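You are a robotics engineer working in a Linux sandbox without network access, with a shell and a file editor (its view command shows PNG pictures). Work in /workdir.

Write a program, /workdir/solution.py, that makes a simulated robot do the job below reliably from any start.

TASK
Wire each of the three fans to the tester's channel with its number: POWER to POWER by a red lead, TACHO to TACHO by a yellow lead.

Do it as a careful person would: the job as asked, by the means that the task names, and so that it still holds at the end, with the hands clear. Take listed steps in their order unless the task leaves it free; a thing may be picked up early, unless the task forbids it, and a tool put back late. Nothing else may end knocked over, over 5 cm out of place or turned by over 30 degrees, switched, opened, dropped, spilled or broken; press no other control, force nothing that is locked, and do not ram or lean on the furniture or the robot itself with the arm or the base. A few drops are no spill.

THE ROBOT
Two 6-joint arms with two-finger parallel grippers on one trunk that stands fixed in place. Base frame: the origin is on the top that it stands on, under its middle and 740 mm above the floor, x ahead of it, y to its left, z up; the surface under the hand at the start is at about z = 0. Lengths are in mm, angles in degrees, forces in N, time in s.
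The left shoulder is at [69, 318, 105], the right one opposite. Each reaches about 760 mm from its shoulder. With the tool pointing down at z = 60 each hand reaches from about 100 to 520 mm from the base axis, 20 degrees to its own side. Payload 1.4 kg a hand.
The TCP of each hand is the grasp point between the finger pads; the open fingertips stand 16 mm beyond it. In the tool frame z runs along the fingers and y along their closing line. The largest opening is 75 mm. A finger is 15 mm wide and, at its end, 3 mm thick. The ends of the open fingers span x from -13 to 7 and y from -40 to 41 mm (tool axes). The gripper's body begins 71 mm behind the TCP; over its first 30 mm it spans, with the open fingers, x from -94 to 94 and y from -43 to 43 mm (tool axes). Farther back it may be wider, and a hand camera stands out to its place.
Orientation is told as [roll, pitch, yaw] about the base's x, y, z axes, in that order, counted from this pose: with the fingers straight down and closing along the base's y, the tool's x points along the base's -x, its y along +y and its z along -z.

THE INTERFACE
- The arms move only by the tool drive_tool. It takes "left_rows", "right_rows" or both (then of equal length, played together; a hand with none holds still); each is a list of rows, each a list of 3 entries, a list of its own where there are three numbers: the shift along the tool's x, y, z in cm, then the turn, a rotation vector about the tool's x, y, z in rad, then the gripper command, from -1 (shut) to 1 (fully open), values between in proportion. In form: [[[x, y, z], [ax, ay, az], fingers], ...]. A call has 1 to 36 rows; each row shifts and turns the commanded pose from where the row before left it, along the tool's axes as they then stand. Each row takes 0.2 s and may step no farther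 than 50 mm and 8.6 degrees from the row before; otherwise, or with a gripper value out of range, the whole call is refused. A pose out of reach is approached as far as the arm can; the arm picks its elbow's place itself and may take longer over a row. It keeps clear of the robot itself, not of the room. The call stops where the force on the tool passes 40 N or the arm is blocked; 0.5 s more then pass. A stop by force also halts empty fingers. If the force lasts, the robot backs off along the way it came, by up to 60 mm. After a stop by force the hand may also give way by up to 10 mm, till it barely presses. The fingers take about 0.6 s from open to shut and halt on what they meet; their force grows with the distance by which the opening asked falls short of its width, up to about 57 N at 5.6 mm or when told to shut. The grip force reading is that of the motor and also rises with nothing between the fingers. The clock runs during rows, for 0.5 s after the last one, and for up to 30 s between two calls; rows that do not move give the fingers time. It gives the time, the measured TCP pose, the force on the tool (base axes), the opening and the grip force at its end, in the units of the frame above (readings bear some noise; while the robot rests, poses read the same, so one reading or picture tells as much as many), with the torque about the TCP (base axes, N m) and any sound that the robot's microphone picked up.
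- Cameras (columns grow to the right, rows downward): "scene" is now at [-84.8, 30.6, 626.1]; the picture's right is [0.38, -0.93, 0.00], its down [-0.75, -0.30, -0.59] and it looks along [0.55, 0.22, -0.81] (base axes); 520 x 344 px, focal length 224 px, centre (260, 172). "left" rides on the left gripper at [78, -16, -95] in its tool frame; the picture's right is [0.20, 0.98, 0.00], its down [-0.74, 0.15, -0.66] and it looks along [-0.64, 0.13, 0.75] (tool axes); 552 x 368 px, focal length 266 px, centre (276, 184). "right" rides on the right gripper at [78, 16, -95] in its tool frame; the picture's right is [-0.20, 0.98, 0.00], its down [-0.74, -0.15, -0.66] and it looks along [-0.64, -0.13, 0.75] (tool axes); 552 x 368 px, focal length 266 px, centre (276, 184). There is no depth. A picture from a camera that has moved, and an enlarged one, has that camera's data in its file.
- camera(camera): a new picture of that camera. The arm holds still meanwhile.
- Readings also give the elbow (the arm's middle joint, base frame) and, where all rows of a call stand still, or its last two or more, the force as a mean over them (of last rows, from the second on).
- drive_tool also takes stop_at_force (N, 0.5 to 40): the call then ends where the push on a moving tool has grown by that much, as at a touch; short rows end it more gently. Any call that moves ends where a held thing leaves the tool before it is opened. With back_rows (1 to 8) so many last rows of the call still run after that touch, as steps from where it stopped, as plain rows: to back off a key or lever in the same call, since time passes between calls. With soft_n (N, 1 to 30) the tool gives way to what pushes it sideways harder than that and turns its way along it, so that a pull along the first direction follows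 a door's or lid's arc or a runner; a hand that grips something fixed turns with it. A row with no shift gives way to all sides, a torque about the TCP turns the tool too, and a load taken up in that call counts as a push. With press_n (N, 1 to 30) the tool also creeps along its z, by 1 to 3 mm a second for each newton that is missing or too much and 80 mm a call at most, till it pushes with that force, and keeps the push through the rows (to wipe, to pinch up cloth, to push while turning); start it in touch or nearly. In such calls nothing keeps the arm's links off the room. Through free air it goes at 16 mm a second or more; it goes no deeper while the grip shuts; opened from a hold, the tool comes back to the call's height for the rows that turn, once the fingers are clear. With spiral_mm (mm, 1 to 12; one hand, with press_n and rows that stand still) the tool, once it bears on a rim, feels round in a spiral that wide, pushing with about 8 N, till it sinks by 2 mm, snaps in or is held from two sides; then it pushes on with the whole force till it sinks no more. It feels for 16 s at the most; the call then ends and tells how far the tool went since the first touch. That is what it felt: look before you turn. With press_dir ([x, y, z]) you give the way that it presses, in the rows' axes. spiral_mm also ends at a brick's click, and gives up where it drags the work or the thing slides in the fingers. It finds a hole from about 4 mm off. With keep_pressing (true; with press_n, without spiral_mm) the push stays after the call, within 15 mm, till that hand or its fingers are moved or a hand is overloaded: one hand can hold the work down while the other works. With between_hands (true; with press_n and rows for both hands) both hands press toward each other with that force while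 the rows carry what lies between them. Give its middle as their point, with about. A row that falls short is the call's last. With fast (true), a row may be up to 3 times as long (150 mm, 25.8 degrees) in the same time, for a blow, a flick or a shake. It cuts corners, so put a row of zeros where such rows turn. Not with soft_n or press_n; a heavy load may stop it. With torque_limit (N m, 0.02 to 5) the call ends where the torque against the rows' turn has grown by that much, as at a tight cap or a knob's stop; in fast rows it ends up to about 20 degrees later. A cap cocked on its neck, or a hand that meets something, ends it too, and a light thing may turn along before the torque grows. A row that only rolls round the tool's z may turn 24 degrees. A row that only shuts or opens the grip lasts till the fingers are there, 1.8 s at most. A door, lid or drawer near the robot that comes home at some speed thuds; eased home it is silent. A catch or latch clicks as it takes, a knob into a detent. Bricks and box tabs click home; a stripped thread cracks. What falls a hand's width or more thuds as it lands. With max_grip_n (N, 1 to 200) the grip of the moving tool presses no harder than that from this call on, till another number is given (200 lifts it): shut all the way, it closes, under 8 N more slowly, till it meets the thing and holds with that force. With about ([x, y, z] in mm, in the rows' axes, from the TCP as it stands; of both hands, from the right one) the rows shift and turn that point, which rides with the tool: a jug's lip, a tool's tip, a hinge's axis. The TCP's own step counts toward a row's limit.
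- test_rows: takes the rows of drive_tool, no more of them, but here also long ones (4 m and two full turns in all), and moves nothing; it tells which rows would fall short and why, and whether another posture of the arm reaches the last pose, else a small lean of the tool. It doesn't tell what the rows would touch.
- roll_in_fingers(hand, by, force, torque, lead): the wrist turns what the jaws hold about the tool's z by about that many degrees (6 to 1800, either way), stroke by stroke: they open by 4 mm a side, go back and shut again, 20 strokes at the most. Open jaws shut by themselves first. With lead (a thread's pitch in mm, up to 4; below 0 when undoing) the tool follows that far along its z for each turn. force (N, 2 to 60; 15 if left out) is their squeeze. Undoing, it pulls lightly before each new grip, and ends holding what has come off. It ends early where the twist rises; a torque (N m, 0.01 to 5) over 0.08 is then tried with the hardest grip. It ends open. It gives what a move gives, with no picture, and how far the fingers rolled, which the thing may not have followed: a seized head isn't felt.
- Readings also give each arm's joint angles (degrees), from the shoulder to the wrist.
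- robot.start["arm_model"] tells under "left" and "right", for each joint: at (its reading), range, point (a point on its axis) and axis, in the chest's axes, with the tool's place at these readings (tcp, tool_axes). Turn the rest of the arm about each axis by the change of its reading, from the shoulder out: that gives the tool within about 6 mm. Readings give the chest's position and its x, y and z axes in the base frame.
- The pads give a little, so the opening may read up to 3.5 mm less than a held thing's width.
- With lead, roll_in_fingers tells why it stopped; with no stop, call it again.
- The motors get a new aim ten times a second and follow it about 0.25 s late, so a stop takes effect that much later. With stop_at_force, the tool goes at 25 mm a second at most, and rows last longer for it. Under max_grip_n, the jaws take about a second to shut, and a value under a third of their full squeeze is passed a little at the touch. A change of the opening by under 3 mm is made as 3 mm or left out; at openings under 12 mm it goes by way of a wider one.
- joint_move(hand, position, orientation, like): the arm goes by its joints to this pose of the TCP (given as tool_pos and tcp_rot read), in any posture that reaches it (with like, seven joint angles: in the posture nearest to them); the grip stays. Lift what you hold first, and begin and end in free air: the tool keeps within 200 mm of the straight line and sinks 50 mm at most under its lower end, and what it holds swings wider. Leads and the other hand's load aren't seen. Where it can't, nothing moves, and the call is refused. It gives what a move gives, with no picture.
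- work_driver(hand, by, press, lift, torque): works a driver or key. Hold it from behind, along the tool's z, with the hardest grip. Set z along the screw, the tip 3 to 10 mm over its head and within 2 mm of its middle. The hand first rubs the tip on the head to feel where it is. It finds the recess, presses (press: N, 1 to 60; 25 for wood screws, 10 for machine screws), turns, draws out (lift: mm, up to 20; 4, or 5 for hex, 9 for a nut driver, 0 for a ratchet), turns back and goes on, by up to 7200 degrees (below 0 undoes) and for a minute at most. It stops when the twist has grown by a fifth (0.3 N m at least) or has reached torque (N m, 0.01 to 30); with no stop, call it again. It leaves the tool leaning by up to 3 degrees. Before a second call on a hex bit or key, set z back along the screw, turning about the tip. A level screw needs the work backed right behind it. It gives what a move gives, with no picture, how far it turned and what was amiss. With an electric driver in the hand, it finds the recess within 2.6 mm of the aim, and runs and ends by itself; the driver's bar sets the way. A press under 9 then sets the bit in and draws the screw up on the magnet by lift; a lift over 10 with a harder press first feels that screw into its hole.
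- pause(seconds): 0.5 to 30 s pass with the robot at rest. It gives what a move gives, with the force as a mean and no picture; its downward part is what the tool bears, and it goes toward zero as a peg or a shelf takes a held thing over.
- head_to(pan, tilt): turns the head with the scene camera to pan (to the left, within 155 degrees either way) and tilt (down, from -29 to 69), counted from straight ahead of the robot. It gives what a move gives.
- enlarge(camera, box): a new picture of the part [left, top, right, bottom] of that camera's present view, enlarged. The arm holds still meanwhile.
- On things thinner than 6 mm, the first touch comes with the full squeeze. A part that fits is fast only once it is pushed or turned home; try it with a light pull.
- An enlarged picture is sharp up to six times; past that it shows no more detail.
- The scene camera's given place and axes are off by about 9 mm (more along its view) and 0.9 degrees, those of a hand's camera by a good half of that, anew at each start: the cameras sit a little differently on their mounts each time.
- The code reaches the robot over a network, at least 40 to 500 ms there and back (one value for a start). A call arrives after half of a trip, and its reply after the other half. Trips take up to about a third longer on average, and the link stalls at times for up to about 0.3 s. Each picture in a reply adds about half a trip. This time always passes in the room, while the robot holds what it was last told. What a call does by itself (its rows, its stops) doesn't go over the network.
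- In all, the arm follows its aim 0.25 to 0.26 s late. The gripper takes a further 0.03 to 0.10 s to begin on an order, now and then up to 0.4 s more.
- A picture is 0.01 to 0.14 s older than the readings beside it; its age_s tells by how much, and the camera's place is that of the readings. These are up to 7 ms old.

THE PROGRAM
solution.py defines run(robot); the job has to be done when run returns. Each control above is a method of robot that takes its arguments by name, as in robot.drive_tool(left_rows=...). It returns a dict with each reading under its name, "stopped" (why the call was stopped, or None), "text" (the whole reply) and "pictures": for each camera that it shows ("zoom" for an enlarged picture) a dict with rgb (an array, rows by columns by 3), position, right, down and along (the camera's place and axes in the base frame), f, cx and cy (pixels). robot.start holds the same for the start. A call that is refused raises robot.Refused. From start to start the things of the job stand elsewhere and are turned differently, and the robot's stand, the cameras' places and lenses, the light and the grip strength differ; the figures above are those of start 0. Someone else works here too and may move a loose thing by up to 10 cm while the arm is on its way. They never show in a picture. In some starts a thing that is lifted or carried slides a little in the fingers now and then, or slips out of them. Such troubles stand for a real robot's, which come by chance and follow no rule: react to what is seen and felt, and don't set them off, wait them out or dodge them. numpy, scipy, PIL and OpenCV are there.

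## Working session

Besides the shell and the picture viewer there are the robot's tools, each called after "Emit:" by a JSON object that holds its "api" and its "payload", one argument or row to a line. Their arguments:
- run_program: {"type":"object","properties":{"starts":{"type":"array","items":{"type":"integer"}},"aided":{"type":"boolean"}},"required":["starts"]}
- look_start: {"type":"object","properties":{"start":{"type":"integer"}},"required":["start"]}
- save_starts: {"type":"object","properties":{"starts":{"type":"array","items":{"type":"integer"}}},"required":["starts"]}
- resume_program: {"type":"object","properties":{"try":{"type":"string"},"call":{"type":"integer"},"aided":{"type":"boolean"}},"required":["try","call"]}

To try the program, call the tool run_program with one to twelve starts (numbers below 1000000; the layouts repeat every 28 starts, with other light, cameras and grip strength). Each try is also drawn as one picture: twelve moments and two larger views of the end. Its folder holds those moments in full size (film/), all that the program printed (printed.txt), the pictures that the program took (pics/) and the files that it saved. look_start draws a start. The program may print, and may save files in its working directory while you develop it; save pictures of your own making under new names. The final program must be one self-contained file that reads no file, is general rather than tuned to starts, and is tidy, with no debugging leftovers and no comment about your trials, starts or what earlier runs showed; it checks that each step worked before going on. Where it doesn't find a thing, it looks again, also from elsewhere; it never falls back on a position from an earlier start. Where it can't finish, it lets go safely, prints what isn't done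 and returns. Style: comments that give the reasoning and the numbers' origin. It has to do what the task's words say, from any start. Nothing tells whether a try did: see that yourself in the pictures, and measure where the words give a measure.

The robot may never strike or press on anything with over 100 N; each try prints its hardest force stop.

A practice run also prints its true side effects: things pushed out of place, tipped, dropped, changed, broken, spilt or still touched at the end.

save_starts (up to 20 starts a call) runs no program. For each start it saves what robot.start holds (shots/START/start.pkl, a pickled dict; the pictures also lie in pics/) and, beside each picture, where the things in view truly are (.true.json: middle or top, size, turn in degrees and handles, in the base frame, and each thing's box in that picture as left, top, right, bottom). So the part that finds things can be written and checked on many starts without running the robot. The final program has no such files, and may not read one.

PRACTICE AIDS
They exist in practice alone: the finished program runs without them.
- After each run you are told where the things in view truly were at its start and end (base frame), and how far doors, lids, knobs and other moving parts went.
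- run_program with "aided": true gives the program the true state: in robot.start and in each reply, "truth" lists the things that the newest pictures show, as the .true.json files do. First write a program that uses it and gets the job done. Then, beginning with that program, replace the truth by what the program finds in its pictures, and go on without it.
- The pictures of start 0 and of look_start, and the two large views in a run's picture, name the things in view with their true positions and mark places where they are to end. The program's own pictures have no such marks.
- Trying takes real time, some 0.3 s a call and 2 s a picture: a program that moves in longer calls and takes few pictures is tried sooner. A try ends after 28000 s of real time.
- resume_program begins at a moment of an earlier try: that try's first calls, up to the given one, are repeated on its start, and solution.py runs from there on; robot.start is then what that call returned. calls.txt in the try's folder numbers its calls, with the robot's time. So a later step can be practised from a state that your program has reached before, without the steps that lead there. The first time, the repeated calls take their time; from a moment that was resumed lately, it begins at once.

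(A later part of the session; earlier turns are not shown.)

```bash
cd /workdir/dev; cat p4_skills.py
```

```text
GRIP_ON_PLUG = np.array([0.0, 0.0, -20.0])
GRIP_ON_TOOL = np.array([-3.0, 0.0, 9.0])
PICK_OPENING = 30.0
FINGER_ENDS = np.array([[x, y * (PICK_OPENING / 2 + 1.5), z] for x, z in ((4, 16), (-3, 13), (-11, 9)) for y in (-1, 1)])
WALL_X = STATION_BOXES[0, 1, 0]
PLUG_ALONE = 14.8
UPRIGHT = 38
TETHER = 240
FOOTPRINT = _patch(range(-36, 16, 3), range(-15, 16, 3))


def grasp_pose(plug, axes, neighbours):
    pose = Pose(plug.pose(GRIP_ON_PLUG) - axes @ GRIP_ON_TOOL, axes)
    neighbours = [other for other in neighbours if np.linalg.norm(other.p - plug.p) < 50]

    def room(shift):
        ends = pose(FINGER_ENDS + shift * Y)
        return min(6, *(body_distance(other.pose.inverse()(ends)).min() for other in [plug] + neighbours)) - abs(shift) / 20

    shift = max((0, 3, -3, 6, -6, 8.5, -8.5), key=room)
    sunk = max(support(end) - end[2] for end in pose(FINGER_ENDS + shift * Y))
    return pose.shifted(axes[:, 1] * shift + Z * max(sunk, -4)), sunk, room(shift)


def plan_grasp(arm, plug, neighbours, keep=None):
    """Returns the cost and the tool's axes."""
    options = []
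    for pitch in (25, 35, 48, 62, 70, 80, 90, 100, 115, -35, -48, -62, -70, -80, -90, -100, -110, -120, -130):
        for roll in range(0, 360, 10):
            for skew in (0, 12, -12, 24, -24):
                axes = plug.pose.R @ turn(Z * roll) @ turn(X * skew) @ turn(-Y * pitch)
                lean = abs((roll + 45) % 90 - 45)
                work = 0 if 0 < pitch < UPRIGHT else 15 if 0 < pitch <= 100 else 75
                cost = work + skew ** 2 / 20 + lean ** 2 / 12 + max(abs(pitch) - 62, 0) ** 2 / 50
                if axes[2, 2] < -0.7 and axes[2, 0] < 0.52:
                    options.append((cost + (0 if keep is None else np.linalg.norm(axes - keep) * 10), axes))
    best = (np.inf, None)
    for cost, axes in sorted(options, key=lambda option: option[0]):
        if cost > best[0]:
            break
        pose, sunk, beside = grasp_pose(plug, axes, neighbours)
        q = arm.joints_for(pose)
        room = min(slack(q), slack(arm.joints_for(hover(plug, axes, 30))))
        if room < 3 or sunk > 7:
            continue
        clearance, _, _, cords = arm.room(q, PICK_OPENING)
        if clearance > 0:
            cost += 3 * max(10 - room, 0) + 5 * max(8 - clearance, 0) + 5 * max(2 - beside, 0) + max(-cords, 0) / 1.5
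            cost += 4 * max(50 - q[2], 0)
            best = min(best, (cost, axes), key=lambda option: option[0])
    return best


def relocate(arm, plug, neighbours):
    """Returns the plug as it is seen now, and its neighbours."""
    view = arm.look(plug.p, 130)
    blank_jacks(view, arm.rig.seated)
    hide_fingers(view, arm.here, arm.opening, 1.5)
    spots = [Plug(colour, pose, score) for colour in PIN for score, pose in spot_plugs(view, colour, plug.p[2])]
    off = lambda spot: np.linalg.norm(spot.p - plug.p) + 15 * np.linalg.norm(spot.axis - plug.axis)
    near = sorted((spot for spot in spots if spot.colour == plug.colour and off(spot) < 40), key=off)
    for spot in near[:1] + [plug]:
        found = Plug(plug.colour, *fit_any_way(view, plug.colour, spot.pose))
        detail("relocate", found)
        if found.quality > 0.55:
            seen = [Plug(other.colour, other.pose.shifted(found.p - spot.p), other.quality) for other in spots
                    if other.quality > 1.1 and np.linalg.norm(other.p - spot.p) > 11]
            known = [Plug(other.colour, other.pose.shifted(found.p - plug.p), other.quality) for other in neighbours]
            return found, seen + [other for other in known if all(np.linalg.norm(other.p - new.p) > 11 for new in seen)]
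    raise Trouble(f"the {plug.colour} plug isn't where it was seen")


def measure_hold(arm, colour, pitch_sigma):
    if not arm.holds(9):
        raise Trouble(f"the {colour} plug has left the fingers")
    view = arm.look(arm.here(arm.held(MIDDLE)), 75)
    view.pose = arm.mount
    hide_fingers(view, Pose(0 * Z, np.eye(3)), 13, 0.9)
    hide_other_colour(view, colour, view.scale(FINGERTIP))
    hold, quality = held_plug(view, colour, arm.held, pitch_sigma)
    if pitch_sigma > 5 or quality < 0.75:
        pivot = arm.held(GRIP_ON_PLUG)
        for by in (15, -12, 35, 60, 85):
            axes = turn(Y * by) @ arm.held.R
            fit = held_plug(view, colour, Pose(pivot - axes @ GRIP_ON_PLUG, axes), max(pitch_sigma, 8))
            hold, quality = max((hold, quality), fit, key=lambda fit: fit[1])
    detail("hold", hold.p.round(1), round(pitch_of(hold)), round(quality, 2))
    if quality > 0.72:
        arm.held = hold
    return quality > 0.72


def find_hold(arm, colour):
    """Measure a hold that may have changed a lot; where a cord is in the way, look again from higher up."""
    for _ in range(3):
        if measure_hold(arm, colour, 15):
            return
        arm.go(arm.target.shifted([-15, 0, 20]), step=12)
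    raise Trouble(f"lost sight of the {colour} plug in the fingers")


def nominal_hold(pitch):
    axes = turn(Y * pitch)
    return Pose(GRIP_ON_TOOL - axes @ GRIP_ON_PLUG, axes)


def hover(plug, axes, height):
    return Pose(plug.pose(GRIP_ON_PLUG) - axes @ GRIP_ON_TOOL + height * unit(Z - axes[:, 2]), axes)


def pick(arm, plug, neighbours):
    arm.opening, axes = PICK_OPENING + 10, None
    for _ in range(3):
        last, (cost, axes) = axes, plan_grasp(arm, plug, neighbours, axes)
        if axes is None:
            raise Trouble(f"no way to grip the {plug.colour} plug")
        if last is not None and np.linalg.norm(turn_of(axes @ last.T)) < 25:
            break
        arm.travel(hover(plug, axes, 45))
        plug, neighbours = relocate(arm, plug, neighbours)
    note("grasp", plug, "yaw", round(heading(-axes[:, 0])), "tilt/lean", np.degrees(np.arcsin(axes[2, :2] * [-1, 1])).round(), "cost", round(cost))
    close = hover(plug, axes, 22)
    if arm.room(arm.joints_for(close)).things < 8:
        arm.opening, close = PICK_OPENING, grasp_pose(plug, axes, neighbours)[0].shifted(22 * Z)
    arm.correct(close, step=8)
    arm.opening = PICK_OPENING
    direction = heading(plug.axis)
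    plug, neighbours = relocate(arm, plug, neighbours)
    axes = turn(Z * np.clip(wrap(heading(plug.axis) - direction), -10, 10)) @ axes
    goal = grasp_pose(plug, axes, neighbours)[0]
    for height in (20, 17, -3):
        arm.correct(goal.shifted(height * Z), step=8)
    detail("descended", arm.here.offset_to(goal).round(1))
    arm.grip(0, force=20)
    arm.go(arm.target.shifted(15 * Z), step=8)
    if not 11 < arm.reading("width") < PLUG_ALONE:
        arm.grip(PICK_OPENING)
        raise Trouble(f"missed the {plug.colour} plug")
    arm.held = nominal_hold(pitch_of(Pose(0 * Z, axes.T @ plug.pose.R)))
    arm.go(arm.target.shifted(30 * Z), step=12)
    measure_hold(arm, plug.colour, 2)


def unfitness(arm, place, direction, neighbours):
    """How bad a place on the mat is for a plug that is to be picked up again."""
    postures = {tilt: arm.joints_for(Pose(place + 3 * Z, tool_axes(direction + 180, tilt))) for tilt in (-15, 5)}
    leads = [other.p - np.outer([-10, 20, 50, 80, 110, 140], other.axis) for other in neighbours]
    crowding = sum(max(60 - np.linalg.norm(lead - place, axis=1).min(), 0) for lead in leads)
    return crowding + min(tilt + 15 + 4 * max(20 - slack(q), 0) + 2 * max(25 - arm.room(q, PICK_OPENING).solid, 0)
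                          for tilt, q in postures.items())


def aloft(arm, point, height):
    """The pose in which the lead hangs down over that point."""
    bearing = heading(point - arm.base)
    poses = [Pose(np.r_[point[:2], height] - turn(Z * bearing) @ X * 50, tool_axes(bearing, tilt)) for tilt in (45, 55, 65, 75)]
    return max(poses, key=lambda pose: min(slack(arm.joints_for(pose)), 10))


def draw_out(arm, picker, lead, neighbours):
    """Lift the whole lead off the bench, and let its other end down where it will be easy to pick up."""
    jack, side = lead.jacks[0], lead.side
    beyond = lambda direction, distance: (JACKS[jack] + turn(Z * direction) @ X * distance) * [1, 1, 0] + Z * BODY_WIDTH / 2

    def cost(direction):
        q = arm.joints_for(aloft(arm, beyond(direction, 300), 230))
        return (unfitness(picker, beyond(direction, 250), direction, neighbours) + abs(abs(direction) - 120) / 3
                + 4 * max(40 - arm.room(q).solid, 0) + 60 * sum(abs(direction - before) < 12 for before in lead.drawn))

    direction = min(side * np.arange(85, 141, 5), key=cost)
    if arm.held:
        lead.drawn.append(direction)
    x, y, _ = arm.here.p
    note("draw out to", beyond(direction, 250).round(), direction, round(cost(direction)))
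    arm.travel(aloft(arm, np.array([min(x, 240), side * max(side * y, 280), 0]), 370), 0.6)
    arm.travel(aloft(arm, beyond(direction, 310), 370), 0.6)
    arm.travel(aloft(arm, beyond(direction, 290), 220), 0.4)


def cord_pose(point, axes):
    pose = Pose(point - axes @ [1, 0, 14], axes)
    return pose.shifted(-Z * pose(FINGER_ENDS * [1, 0.2, 1])[:, 2].min())


def plan_tow(arm, ends):
    """Returns the cost, the point on the cord and the tool's axes."""
    options = []
    for plug, behind, skew, tilt, lean in itertools.product(ends, (35, 60, 85, 110), range(-45, 46, 15), range(-20, 41, 10), range(-20, 21, 10)):
        point = plug.pose(-Z * (BODY_LENGTH + RELIEF_LENGTH + behind)) * [1, 1, 0] + CORD_RADIUS * Z
        for sense in (0, 180):
            axes = turn(Z * (heading(plug.axis) + sense + skew)) @ turn(X * lean) @ tool_axes(0, tilt)
            options.append((behind / 10 + skew ** 2 / 100 + lean ** 2 / 20 + (tilt + 20) ** 2 / 200, point, axes))
    best = (np.inf, None, None)
    for cost, point, axes in sorted(options, key=lambda option: option[0]):
        if cost > best[0]:
            break
        q = arm.joints_for(cord_pose(point, axes))
        room = min(slack(q), slack(arm.joints_for(cord_pose(point, axes).shifted(30 * Z))))
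        if room > 3 and support(point) == 0:
            clearance, _, _, cords = arm.room(q, PICK_OPENING)
            if clearance > 3:
                cost += 3 * max(15 - room, 0) + 3 * max(18 - clearance, 0) + max(-cords, 0) / 1.5
                best = min(best, (cost, point, axes), key=lambda option: option[0])
    return best


def take_cord(arm, colour, point, axes):
    arm.opening = PICK_OPENING + 10
    arm.travel(cord_pose(point, axes).shifted(35 * Z))
    for height in (15, 12, -7):
        view = arm.look(point, 130)
        width = cv2.distanceTransform(view.mask[colour].astype(np.uint8), cv2.DIST_L2, 3) / view.scale(point)
        middle = view.on_plane(np.argwhere((width > 0.6 * CORD_RADIUS) & (cv2.dilate(width, np.ones((31, 31))) < 4))[:, ::-1], CORD_RADIUS)
        off = np.linalg.norm(middle - point, axis=1)
        if off.min(initial=99) > 30:
            raise Trouble(f"the {colour} cord isn't where it was expected")
        point = middle[np.linalg.norm(middle - middle[off.argmin()], axis=1) < 4].mean(0)
        arm.opening = PICK_OPENING
        arm.correct(cord_pose(point, axes).shifted(height * Z), step=8)
    arm.correct(cord_pose(point, axes).shifted(-5 * Z), step=8)
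    arm.grip(0, force=30)
    arm.go(arm.target.shifted(45 * Z), step=12)
    note("cord", point.round(), "yaw", round(heading(-axes[:, 0])), "tilt/lean", np.degrees(np.arcsin(axes[2, :2] * [-1, 1])).round(), arm.reading("width"))
    if not 1 < arm.reading("width") < 12:
        raise Trouble(f"missed the {colour} cord")


def put_down(arm, side):
    place = np.array([30, side * 225, 45])
    arm.travel(Pose(place, tool_axes(heading(place - arm.base))), 0.5)
    arm.grip(PICK_OPENING)
    arm.go(arm.target.shifted(60 * Z))


def at(point, place, tilt):
    """The hand's pose, facing the fans, that brings this point of the tool to that place."""
    return Pose(place - tool_axes(0, tilt) @ point, tool_axes(0, tilt))


def wall_site(arm, side):
    sites = [np.array([WALL_X, side * y, 0]) for y in (140, 100, 50, 0)]
    return max(sites, key=lambda site: min(arm.room(arm.joints_for(at(FINGERTIP, site + [12, 0, 45], 30)), BODY_WIDTH).solid, 3))


def stand_up(arm, colour, side):
    pitch, tip, site = pitch_of(arm.held), arm.held(Z * PIN[colour]), wall_site(arm, side)
    first, last = np.clip(pitch - 35, 15, 38), np.clip(-4 - 0.4 * (pitch - 62), -10, -4)
    while slack(arm.joints_for(at(FINGERTIP, site + [-25, 0, 40], last))) < 3 and last < 10:
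        last += 2
    start = at(tip, site + [5, 0, 22], first)
    if abs(arm.here.p[1]) > 155 and arm.here.p[2] < 150:
        arm.travel(start.shifted([5, side * 90, 35]), 0.6)
    arm.travel(start.shifted([5, 0, 35]), 0.6)
    arm.orient()
    if arm.here(tip)[0] < WALL_X + 6:
        arm.correct(start.shifted([5, 0, 35]), step=8)
    arm.correct(start, step=8)
    arm.grip(0, force=2)
    if pitch - first > 42:
        arm.correct(start.shifted([-11, 0, 3]), step=4)
    for tilt, gap in ((first - 4, 9), ((first + last) / 2, 4), (last, 0)):
        goal = at(FINGERTIP, site + [gap, 0, 41], tilt)
        for _ in range(5):
            arm.correct(goal.shifted(-3 * X), step=4)
            short, lag = arm.here.offset_to(goal), arm.target.offset_to(arm.here)
            if (short[0] > -2 - gap / 3 and abs(short[2]) < 4 + gap) or lag[0] > 42:
                break
    arm.grip(0, force=60)
    arm.go(arm.here.shifted(8 * X), Pose(arm.here.p + [22, 0, 45], tool_axes(0, 20)), step=8)
    arm.held = Pose([-1, 0, 29], turn(Y * 25))
    find_hold(arm, colour)
    note("push y", site[1], "p0", round(pitch), "tilt", round(last), short[[0, 2, 4]].round(0), lag[[0, 2, 4]].round(0), "->", arm.held.p.round(0), round(pitch_of(arm.held)))


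def lay_down(arm, colour, side, anchor, neighbours):
    """Put the held plug on the open mat, turned so that it can be taken by a good grip."""
    pitch = pitch_of(arm.held)
    tilt = np.clip(pitch - 90 * np.sign(pitch), -28, 35)
    outline = np.vstack([arm.held(BODY_SHAPE), arm.held([Z * PIN[colour]]), [FINGERTIP]])
    lowest = (outline @ tool_axes(0, tilt).T)[:, 2].min()
    options = []
    for place in plane_grid((-40, 215), (141, 306), BODY_WIDTH / 2, 30).reshape(-1, 3) * [1, side, 1]:
        stretch = 0 if anchor is None else max(np.linalg.norm((place - anchor)[:2]) - TETHER + 20, 0)
        outward = side * 120 if anchor is None else heading(place - anchor)
        for direction in range(0, 360, 15):
            axes = tool_axes(direction + 180 * (pitch > 0), tilt)
            pose = Pose(np.r_[(place - axes @ arm.held(MIDDLE))[:2], 2 - lowest], axes)
            q = arm.joints_for(pose)
            if slack(q) > 2 and arm.room(q, PICK_OPENING).solid > 10:
                bend = abs(wrap(direction - outward))
                cost = (3 * stretch + bend / 5 + (anchor is not None) * max(bend - 60, 0) + abs(abs(place[1]) - 275) / 5 + abs(place[0] - 20) / 10
                        + 4 * max(8 - slack(q), 0) + unfitness(arm, place, direction, neighbours))
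                options.append([cost, pose, lying(place, direction)])
    if not options:
        raise Trouble("no place to lay the plug")
    for _ in range(3):
        chosen = min(options, key=lambda option: option[0])
        cost, pose, left = chosen
        note("lay", Plug(colour, left, 0), "pitch", round(pitch), "cost", round(cost))
        arm.travel(pose.shifted(45 * Z), 0.6)
        view = arm.look()
        hide_fingers(view, arm.here, BODY_WIDTH, 3)
        view.hidden |= silhouette(view, (arm.here @ arm.held)(np.vstack([BODY_SHAPE, RELIEF_SHAPE])), 3 * view.scale(arm.here.p))
        clutter = (view.mask["red"] | view.mask["yellow"]) & ~view.hidden
        for option in options:
            option[0] += 300 * sample(clutter, view.project(option[2](FOOTPRINT))).mean()
        if chosen[0] < min(option[0] for option in options) + 15:
            break
    arm.correct(pose, step=8)
    arm.grip(PICK_OPENING)
    arm.held = None
    arm.go(arm.target.shifted(50 * Z), step=12)
    return Plug(colour, left, 0.0)


def insertion_pose(arm, jack, yaw, gap):
    return Pose(JACKS[jack] + Z * (PIN[jack[2]] + gap), tool_axes(yaw)) @ arm.held.inverse()


def plan_insertion(arm, jack):
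    """The hand's best yaw, or None if the plug can't be pushed home as it is held."""
    best = (-np.inf, None)
    for yaw in range(-90, 91, 10):
        home, above = (arm.joints_for(insertion_pose(arm, jack, yaw, gap)) for gap in (-PIN[jack[2]], 20))
        room, (clearance, _, _, cords) = min(slack(home), slack(above)), arm.room(home, BODY_WIDTH)
        if room > 2 and clearance > -0.5:
            worth = min(room, 12) + min(clearance, 14) + min(cords, 0) / 5 - abs(yaw) / 15
            best = max(best, (worth, yaw))
    return best[1] if 0 < pitch_of(arm.held) < 42 and arm.reading("width") < PLUG_ALONE else None


def press(arm, poses, **options):
    snaps = arm.rig.sounds.count("snap")
    along = arm.held.R[:, 2].tolist()
    if arm.drive(poses, press_n=25, press_dir=along, **options):
        arm.drive([arm.aim.shifted(arm.aim.R @ along * depth) for depth in range(1, 7)], stop_at_force=0.5)
    arm.aim = arm.read
    arm.orient(12)
    return arm.rig.sounds.count("snap") > snaps


def insert(arm, jack, yaw, sidestep):
    """One go at pushing the held plug home. Returns whether it has snapped in."""
    colour = jack[2]
    pin = lambda: (arm.here @ arm.held)(Z * PIN[colour]) - JACKS[jack]
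    above = lambda gap, aside=0: insertion_pose(arm, jack, yaw, gap).shifted(aside * Y)
    arm.grip(0, force=60)
    arm.travel(above(30, sidestep), 0.6)
    arm.orient()
    arm.correct(above(16, sidestep))
    measure_hold(arm, colour, 3)
    if sidestep:
        for gap, aside in ((3, sidestep), (1.5, sidestep), (1.5, -sidestep / 2)):
            arm.orient(12)
            arm.correct(above(gap, aside))
    for gap in (2.5 if sidestep else 5, 2.5, 2.5, 2.5, 2.5, 2.5):
        arm.orient(12)
        lean = np.degrees(np.linalg.norm((arm.here @ arm.held).R[:2, 2]))
        if np.linalg.norm(pin()[:2]) < 0.8 and lean < 1.5 and pin()[2] < 4.5:
            break
        arm.correct(above(gap))
    for _ in range(3):
        arm.correct(above(-2.5))
        arm.orient(12)
        detail("set in", pin().round(1))
        if pin()[2] < 0.5 and np.linalg.norm(pin()[:2]) < 1.2:
            break
    note("insert", jack, "yaw", yaw, "tip", pin().round(1), round(lean, 1), 0, "->", end="")
    home = press(arm, [arm.aim] * 10, spiral_mm=4)
    note(pin().round(1), home, start="")
    if home or (np.linalg.norm(pin()[:2]) < 2 - min(pin()[2], 0) / 2 and rock(arm, colour)):
        release(arm, jack, yaw)
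        if not home:
            verify(arm, [jack])
        return True
    arm.go(arm.here.shifted(35 * Z), step=5)
    return False


def rock(arm, colour):
    tip = Pose(arm.held(Z * PIN[colour]), arm.held.R)
    circle = [[3 * np.sin(a), 3 * np.cos(a)] for a in np.linspace(0, 2 * np.pi, 19)]
    leans = [[0, a] for a in (0, 0, 0, 1, 2, 3, 4, 4)] + circle + [[0, 2]] * 2
    home = press(arm, [arm.aim @ tip @ Pose(0 * Z, turn([*lean, 0])) @ tip.inverse() for lean in leans])
    note("rocked", home)
    return home


def way_out(arm, pose):
    back = unit(pose.R[:, 0] * [1, 1, 0])
    ways = [(pose.shifted(12 * share * back + 25 * Z), pose.shifted(45 * share * back + 70 * Z)) for share in (1, 0.5, 0)]
    return max(ways, key=lambda way: min(12, *(arm.room(arm.joints_for(stop)).robot for stop in way)))


def release(arm, jack, yaw):
    arm.held = None
    arm.rig.seated[jack] = yaw
    arm.grip(26)
    arm.go(*way_out(arm, arm.target), step=12)


def unplug(arm, jack):
    """Take a plug out of its jack, by the grip with which it went in."""
    yaw = arm.rig.seated[jack]
    goal = Pose(JACKS[jack] + Z * (arm.rig.proud.get(jack, 0) + 1), tool_axes(yaw)) @ nominal_hold(20).inverse()
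    arm.opening = 26
    near, far = way_out(arm, goal)
    arm.travel(far)
    for pose in (near, goal, goal):
        arm.orient()
        arm.correct(pose, step=8)
    arm.grip(0, force=60)
    if not arm.holds(11):
        arm.grip(26)
        arm.go(near, far, step=12)
        raise Trouble(f"missed the plug in {name_of(jack)}")
    del arm.rig.seated[jack]
    arm.rig.proud.pop(jack, None)
    arm.held = nominal_hold(20)
    pops = arm.rig.sounds.count("pop")
    arm.go(arm.target.shifted(45 * Z), step=4)
    arm.rig.pops_explained += arm.rig.sounds.count("pop") > pops
    note("unplugged", jack, arm.reading("width"))
```

```bash
cd /workdir/dev; cat p5_job.py; cat spy.py; cat e21.py; cat lib.py; cat names.py
```

```text
def unlike_a_lead(a, b):
    """0 for two plugs that lie side by side as those of a lead that nobody has touched."""
    return abs(np.linalg.norm(a.p - b.p) - 48) / 5 + np.linalg.norm(a.axis - b.axis) * 6 + abs((a.p - b.p) @ a.axis) / 5


def pair_up(plugs, limit=8):
    pairs = []
    for a, b in sorted(itertools.combinations(plugs, 2), key=lambda pair: unlike_a_lead(*pair)):
        if a.colour == b.colour and unlike_a_lead(a, b) < limit and not any(a in pair or b in pair for pair in pairs):
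            pairs.append((a, b))
    return pairs


def recognise(leads, plugs):
    """Which of the plugs belong to these leads? Returns the ends of each as they lie now, and the plugs left over."""
    def change(old, new):
        return 7 if new is None else np.linalg.norm(old.p - new.p) / 10 + 2 * np.linalg.norm(old.axis - new.axis)

    def cost(ends, now):
        shoved = sum(map(change, ends, now))
        moved = 3 + unlike_a_lead(*now) + shoved / 10 if len(now) == 2 and None not in now else np.inf
        return min(shoved, moved)

    found, rest = [], list(plugs)
    for lead in leads:
        candidates = [plug for plug in rest if plug.colour == lead.colour and np.linalg.norm(plug.p - lead.ends[0].p) < 200]
        now = min(itertools.permutations(candidates + [None] * 2, len(lead.ends)), key=lambda now: cost(lead.ends, now))
        found.append([new or old for old, new in zip(lead.ends, now)])
        rest = [plug for plug in rest if plug not in now]
    return found, rest


class Missing(Trouble):
    """No part of a lead was found."""


class Lead:
    def __init__(self, channel, colour):
        self.channel, self.colour = channel, colour
        self.jacks = [(row, channel, colour) for row in ("fan", "tester")]
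        self.side = np.sign(JACKS[self.jacks[0]][1])
        self.ends, self.last_seen, self.drawn = [], [], []


class Job:
    def __init__(self, robot):
        self.rig = Rig(robot)
        self.leads = [Lead(channel, colour) for channel in (1, 2, 3) for colour in PIN]
        self.waiting = []
        self.unseen = []
        self.arm = self.active = None

    def begin(self):
        rig = self.rig
        picture = rig.robot.start["pictures"]["scene"]
        for arm in rig.arms.values():
            arm.through([arm.joints - [0, 15, 0, 0, 0, 0]])
        for pan in (0, 35, -35, 70, -70, None):
            score, rig.station = find_station(View(picture, picture_pose(picture)))
            if score > 6:
                break
            if pan is None:
                raise Trouble("can't find the tester and the fans")
            rig.call("head_to", pan=pan, tilt=55)
            picture = rig.call("camera", camera="scene")["pictures"]["scene"]
        self.arm, self.active = sorted(rig.arms.values(), key=lambda arm: np.linalg.norm(arm.base))

    def use(self, arm):
        if self.active is not arm:
            self.active.fold()
            self.active = arm
        if not arm.sightings:
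            arm.calibrate()
            tried = []
            while not arm.sightings:
                if len(tried) == 4:
                    raise Trouble("the hand's camera can't make out the jacks")
                arm.travel(viewpoint(arm, np.array(list(JACKS.values())) + 10 * Z, np.ones(len(JACKS)), tried=tried)[0])
                tried.append(arm.orient(45)[0].pose.p)

    def empty(self, lead):
        return [jack for jack in lead.jacks if jack not in self.rig.seated or jack in self.rig.proud]

    def anchor(self, lead):
        return next((JACKS[jack] for jack in lead.jacks if jack in self.rig.seated), None)

    @property
    def spares(self):
        return [plug for lead in self.waiting for plug in lead.ends]

    @property
    def out_of_time(self):
        return self.rig.reply["clock"] > 7000

    def share_out(self, side):
        """Find the leads on one side of the station, and give each its channel."""
        untouched = sorted((lead for lead in self.leads if len(self.empty(lead)) == 2), key=lambda lead: side * lead.channel)
        if not untouched:
            return
        points = places((-150, 110), (400, 400)) * [1, side, 1]
        own = lambda plugs: [plug for plug in plugs if plug.p[1] * side > 0]
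        plugs = own(survey(self.arm, points, 1.0 * (points[:, 2] < 10), PIN,
                           lambda plugs, views: views >= 2 and len(pair_up(own(plugs))) >= min(len(untouched), 3)))
        stock = pair_up(plugs, 30)
        stock += [(plug,) for plug in plugs if plug.quality > 0.8 and not any(plug in pair for pair in stock)]
        for colour in PIN:
            found = sorted((ends for ends in stock if ends[0].colour == colour), key=lambda ends: -ends[0].p[0])
            for lead, ends in zip((lead for lead in untouched if lead.colour == colour), found):
                lead.ends, lead.side = list(ends), np.sign(2 - lead.channel) or side
                self.waiting.append(lead)
        self.waiting.sort(key=lambda lead: abs(JACKS[lead.jacks[0]][1]))

    def find_loose(self, lead):
        """The loose plugs of the lead in work: those of its colour that no waiting lead accounts for."""
        anchor, side = self.anchor(lead), lead.side
        centre = np.array([100, side * 260]) if anchor is None else anchor[:2]
        points = places((-220, -420), (420, 420))
        weights = 0.01 + ((np.linalg.norm(points[:, :2] - centre, axis=1) < 330)
                          * np.where(points[:, 1] * side > 60, 1, 0.1) * np.where(points[:, 2] < 20, 1, 0.3))
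        for plug in lead.last_seen:
            weights += 20 * (np.linalg.norm(points - plug.p, axis=1) < 50)

        def loose(plugs):
            rest = [plug for plug in recognise(self.waiting, plugs)[1] if plug.colour == lead.colour]
            twins = [] if anchor is None else sum(pair_up(rest, 5), ())
            return [plug for plug in rest if plug not in twins and np.linalg.norm(plug.p[:2] - centre) < 370 and plug.p[1] * side > -170]

        least = 2 if any(other.colour == lead.colour for other in self.waiting) else 1
        plugs = survey(self.arm, points, weights, [lead.colour], lambda plugs, views: views >= least and loose(plugs))
        found = loose(plugs)
        for other, ends in zip(self.waiting, recognise(self.waiting, plugs)[0]):
            other.ends = ends
        if not found:
            raise (Missing if anchor is None else Trouble)(f"can't find a loose end of the {lead.colour} lead")
        if anchor is None:
            return found
        return [min(found, key=lambda plug: np.linalg.norm(plug.p - [30, side * 260, 0]) / 500 - plug.quality)]

    def easiest(self, ends):
        costs = [plan_grasp(self.arm, plug, self.spares + [end for end in ends if end is not plug])[0] + plug.p[0] / 50 for plug in ends]
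        return ends[int(np.argmin(costs))], min(costs)

    def tow(self, lead, ends):
        plans = {arm: plan_tow(arm, ends) for arm in self.rig.arms.values()}
        arm = min(plans, key=lambda arm: plans[arm][0] + 15 * (arm is not self.arm))
        _, point, axes = plans[arm]
        note("tow", arm.side, [round(min(p[0], 999)) for p in plans.values()])
        if point is None:
            return False
        self.use(arm)
        take_cord(arm, lead.colour, point, axes)
        lead.last_seen = []
        draw_out(arm, self.arm, lead, self.spares)
        put_down(arm, lead.side)
        self.use(self.arm)
        return True

    def take(self, lead, another_way):
        """Get one of the lead's plugs into the hand."""
        arm, ends, lead.ends = self.arm, lead.ends, []
        plugged = sorted((jack for jack in lead.jacks if jack in self.rig.seated), key=lambda jack: jack not in self.rig.proud)
        if not plugged or not (another_way or plugged[0] in self.rig.proud):
            lead.last_seen = ends = ends or self.find_loose(lead)
            plug, cost = self.easiest(ends)
            if not plugged and (cost > 85 or another_way) and self.tow(lead, ends):
                lead.last_seen = ends = self.find_loose(lead)
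                plug, cost = self.easiest(ends)
            if not plugged or cost < np.inf:
                pick(arm, plug, self.spares + [end for end in ends if end is not plug])
                lead.last_seen = []
                if not plugged:
                    self.hang_free(lead)
                return
        unplug(arm, plugged[0])
        self.hang_free(lead)
        if another_way and len(plugged) == 2:
            self.lay_down(lead)
            unplug(arm, plugged[1])
            self.hang_free(lead)

    def lay_down(self, lead):
        lead.last_seen = [lay_down(self.active, lead.colour, lead.side, self.anchor(lead), self.spares)]

    def hang_free(self, lead):
        arm, anchor, lead.last_seen = self.arm, self.anchor(lead), []
        if anchor is None:
            draw_out(arm, arm, lead, self.spares)
        else:
            note("hang free")
            arm.travel(aloft(arm, anchor, 330), 0.6)
        measure_hold(arm, lead.colour, 3)
        if anchor is None and pitch_of(arm.held) <= UPRIGHT:
            arm.travel(at(FINGERTIP, wall_site(arm, lead.side) + [25, 0, 85], 20), 0.6)

    def seat(self, lead):
        """Put the held plug into the lead's next jack, or lay it down for a better grip. Returns whether it is home."""
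        arm, jack = self.arm, self.empty(lead)[0]
        for attempt, sidestep in enumerate((0, 0, -20, 20)):
            for _ in range(2):
                if UPRIGHT < pitch_of(arm.held) < 110:
                    stand_up(arm, lead.colour, lead.side)
            yaw = plan_insertion(arm, jack)
            if yaw is None:
                self.lay_down(lead)
                return False
            if insert(arm, jack, yaw, sidestep * lead.side):
                return jack not in self.empty(lead)
            if not measure_hold(arm, lead.colour, 15) or attempt == 1:
                self.hang_free(lead)
        raise Trouble(f"the plug doesn't go into {name_of(jack)}")

    def let_go(self, lead):
        arm = self.active
        with contextlib.suppress(*SETBACKS):
            if arm.holds(1):
                arm.grip(0, force=30)
            arm.travel(arm.here.shifted(30 * Z), 0.5)
            if arm.held and arm.holds(9):
                self.lay_down(lead)
        with contextlib.suppress(*SETBACKS):
            if arm.holds(1):
                put_down(arm, lead.side)
        arm.held = None
        arm.grip(PICK_OPENING)

    def wire(self, lead):
        failures = 0
        for _ in range(14):
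            if not self.empty(lead) or failures >= 7 or self.out_of_time:
                break
            try:
                self.use(self.arm)
                self.take(lead, another_way=failures % 3 == 2)
                failures = 0 if self.seat(lead) else failures + 1
            except SETBACKS as trouble:
                note("TROUBLE", trouble)
                note("EXC", "" if isinstance(trouble, Trouble) else __import__("traceback").format_exc())
                print(f"{lead.colour} lead {lead.channel}: {trouble}")
                snapshot(self.active, [60, lead.side * 130, 30], 650)
                failures += 4 if isinstance(trouble, Missing) else 1
                self.let_go(lead)
            if self.rig.sounds.count("pop") > self.rig.pops_explained:
                self.check()

    def check(self):
        self.use(self.arm)
        self.rig.pops_explained = self.rig.sounds.count("pop")
        self.unseen = verify(self.arm, list(self.rig.seated))

    def work_on(self, side):
        self.use(self.arm)
        self.waiting = []
        self.share_out(side)
        while self.waiting:
            self.wire(self.waiting.pop(0))
        for lead in self.leads:
            if self.anchor(lead) is not None:
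                self.wire(lead)

    def do(self):
        self.begin()
        for _ in range(4):
            for side in (1, -1):
                try:
                    self.work_on(side)
                except SETBACKS as trouble:
                    note("TROUBLE outside", trouble)
                    print(trouble)
            self.check()
            if self.out_of_time or not any(map(self.empty, self.leads)):
                break


import pickle as _pickle, time as _time
LIMIT=2800
class Spy:
    "development only: logs calls and pictures"
    def __init__(s,robot):
        s._r=robot; s.start=robot.start; s.Refused=robot.Refused; s.log=[]; s.n=0; s.last=robot.start; s.lines=[]; s.rig=None
    def __getattr__(s,name):
        f=getattr(s._r,name)
        def call(**kw):
            if s.rig and s.last['clock']>LIMIT: raise KeyboardInterrupt
            o=f(**kw); s.n+=1
            for k,p in (o.get('pictures') or {}).items():
                jpg=cv2.imencode('.jpg',p['rgb'][...,::-1],[cv2.IMWRITE_JPEG_QUALITY,98,cv2.IMWRITE_JPEG_SAMPLING_FACTOR,cv2.IMWRITE_JPEG_SAMPLING_FACTOR_444])[1]; p={a:b for a,b in p.items() if a!='rgb'}; p.update(jpg=jpg,cam=kw.get('camera',k),truth=o.get('truth'),n=s.n,r={k:v for k,v in s.last.items() if k not in('pictures','text','arm_model','truth')})
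                s.log.append(p)
            if 'left_tool_pos' in o:
                s.last=o
                h='right' if 'right_rows' in kw or kw.get('hand')=='right' else 'left'
                extra=[l for l in o['text'].split('\n') if l.split(':')[0] not in o and l.strip() and not l.startswith('stop')]+[f'{k}={o[k]}' for k in o if k not in s.start and k!='truth' and 'allow' not in k and not k.startswith('stop') and 'mean' not in k]
                where=''
                if s.rig and s.rig.station: 
                    a=s.rig.arms[h]; s.rig.reply=o; H=a.here; where=f'{H.p.round(0)} yaw {heading(-H.R[:,0]):.0f} tilt {np.degrees(np.arcsin(-H.R[2,0])):.0f}'
                odd='press_n' not in kw and (extra or o['stopped'])
                (note if odd else detail)(f'{name[:5]} {h[0]} t{o["clock"]} {where} F{o[h+"_wrist_force"]} w{o[h+"_width"]}',{k:v for k,v in kw.items() if 'rows' not in k and k!='press_dir'} or '',(o['stopped'] or '')[:110],extra or '')
            return o
        return call
    def save(s):
        _pickle.dump(s.log,open('log.pkl','wb')); open('detail.txt','w').write('\n'.join(s.lines))
def detail(*a):
    SPY.lines.append(' '.join(map(str,[f'[{SPY.n}]',*[round(float(x),1) if isinstance(x,(float,np.floating)) and abs(x)>2 else x for x in a]])))
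def note(*a,end=None,start=None):
    if end is not None: SPY.pending=a; return
    if start is not None: a=SPY.pending+a
    detail(*a); SPY.lines[-1]='*'+SPY.lines[-1]
def _keep(arm,view): SPY.log[-1].update(pose=(view.pose.p,view.pose.R),station=(arm.station().p,arm.station().R),mount=(arm.mount.p,arm.mount.R),seated=dict(arm.rig.seated),held=arm.held and (arm.held.p,arm.held.R),errors=arm.errors)
_look,_orient=Arm.look,Arm.orient
def _l(arm,*a): v=_look(arm,*a); _keep(arm,v); return v
def _o(arm,*a): v=_orient(arm,*a); _keep(arm,v[0]); detail('orient',v[1]); return v
Arm.look,Arm.orient=_l,_o
def snapshot(arm,point=None,span=250):
    "scene zoom"
    p=SPY.start['pictures']['scene']; lens=View(p,picture_pose(p))
    arm.rig.picture('scene',lens,arm.station()(arm.here.p if point is None else point),span)
_insert=insert
def insert(arm,jack,*a):
    ok=_insert(arm,jack,*a)
    if not ok or jack[0]=='tester': snapshot(arm,[60,JACKS[jack][1]*.7,30],650)
    return ok
_init=Rig.__init__
def _i(rig,robot): _init(rig,robot); SPY.rig=rig
Rig.__init__=_i
def run(robot):
    global SPY
    import traceback
    SPY=Spy(robot); np.set_printoptions(suppress=True); t=_time.process_time(); job=None
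    try:
        job=Job(SPY); job.do(); snapshot(job.arm,[60,0,30],650); job.active.fold()
    except Trouble as e: note('GAVE UP',e); print('GAVE UP',e)
    except KeyboardInterrupt: print('TIME')
    except Exception as e: note('CRASH',traceback.format_exc()); print('CRASH',repr(e))
    finally:
        SPY.save(); print('seated',job and len(job.rig.seated),'troubles',sum('TROUBLE' in l for l in SPY.lines),'cpu',round(_time.process_time()-t))
import glob,pickle,time,sys
for _f in sorted(glob.glob('/workdir/dev/p[0-9]_*.py')): exec(compile(open(_f).read(),_f,'exec'))
def note(*a,**k): print(*a)
detail=note
class Pic(dict):
    def __missing__(s,k):
        if k!='rgb': raise KeyError(k)
        return cv2.imdecode(s['jpg'],1)[...,::-1].copy()
def log(n,s='*'):
    d=glob.glob(f'/workdir/runs/{n:03d}_start{s}')[0]
    return [Pic(p,dir=d) for p in pickle.load(open(d+'/log.pkl','rb'))]
def pic(n,s,call): return next(p for p in log(n,s) if p['n']>=call)
def view_of(p): return View(p,Pose(*p['pose']))
def tool_of(p,h=None):
    r=p['r']; h=h or p['cam']; return Pose(r[h+'_tool_pos'],Rotation.from_euler('xyz',r[h+'_tcp_rot'],degrees=True).as_matrix()@DOWN)
np.set_printoptions(suppress=True,linewidth=200)
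def sheet(ims,cols,path='/workdir/view/a.png'):
    ims=list(ims)
    while len(ims)%cols: ims.append(ims[0]*0)
    cv2.imwrite(path,np.vstack([np.hstack(ims[i:i+cols]) for i in range(0,len(ims),cols)])[...,::-1])
def tile(im,text,sc):
    im=cv2.resize(np.asarray(im,'u1'),(int(552*sc),int(368*sc)),interpolation=cv2.INTER_AREA).copy(); cv2.putText(im,text,(3,14),0,.5,(0,0,0),3); cv2.putText(im,text,(3,14),0,.5,(255,255,255),1); return im
def draw_plug(im,v,pose,col=(0,255,255)):
    for sh in (BODY_SHAPE,RELIEF_SHAPE):
        cv2.polylines(im,[(cv2.convexHull(v.project(pose(sh)).astype('f4'))*16).astype('i4')],True,col,1,cv2.LINE_AA,4)
def fake_arm(n,s,call,side=None):
    "an Arm as it was at a picture of a run"
    p=next(p for p in log(n,s) if p['n']>=call and 'station' in p)
    rig=Rig.__new__(Rig); rig.reply=p['r']; rig.seated=dict.fromkeys(p['seated'],0); rig.sounds=[]
    a=Arm.__new__(Arm); a.rig=rig; a.side=side or p['cam']; a.errors=p['errors'].copy(); a.errors[6:]=0; rig.station=Pose(*p['station'])
    a.mount=Pose(*p['mount']); a.held=p['held'] and Pose(*p['held']); a.opening=30; a.aim=a.read
    q=next(q for q in log(n,s) if q['cam']==a.side and q['f']<300); a.lens=View(q,a.mount)
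    return a
def arm_at(n,s,call,side):
    "an Arm at any picture (also a scene snapshot)"
    L=log(n,s); prev=[p for p in L if p['n']<=call and 'station' in p and p['cam']==side][-1]
    a=fake_arm(n,s,prev['n'],side); p=next(p for p in L if p['n']>=call); a.rig.reply=p['r']; a.aim=a.read
    a.rig.seated=dict.fromkeys([q for q in L if q['n']<=call and 'seated' in q][-1]['seated'],0); a.opening=max(p['r'][side+'_width'],0)
    return a
import ast,builtins,sys
src=open(sys.argv[1]).read(); t=ast.parse(src)
defs=set(dir(builtins))
for n in ast.walk(t):
    if isinstance(n,(ast.FunctionDef,ast.ClassDef)): defs.add(n.name)
    elif isinstance(n,ast.arg): defs.add(n.arg)
    elif isinstance(n,ast.Name) and isinstance(n.ctx,ast.Store): defs.add(n.id)
    elif isinstance(n,ast.alias): defs.add((n.asname or n.name).split('.')[0])
    elif isinstance(n,ast.ExceptHandler) and n.name: defs.add(n.name)
used={n.id for n in ast.walk(t) if isinstance(n,ast.Name) and isinstance(n.ctx,ast.Load)}
print('undefined',used-defs)
attrs={n.attr for n in ast.walk(t) if isinstance(n,ast.Attribute)}
top=[n.name for n in ast.walk(t) if isinstance(n,(ast.FunctionDef,ast.ClassDef))]+[x.id for n in t.body if isinstance(n,ast.Assign) for x in ast.walk(n.targets[0]) if isinstance(x,ast.Name)]
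print('unused',[n for n in top if n not in used|attrs and not n.startswith('__')])
for f in ast.walk(t):
    if isinstance(f,ast.FunctionDef):
        st={n.id for n in ast.walk(f) if isinstance(n,ast.Name) and isinstance(n.ctx,ast.Store)}|{a.arg for a in f.args.args}
        ld={n.id for n in ast.walk(f) if isinstance(n,ast.Name) and isinstance(n.ctx,ast.Load)}
        u=st-ld-{'_','self'}
        if u: print(' local unused',f.name,u)
```

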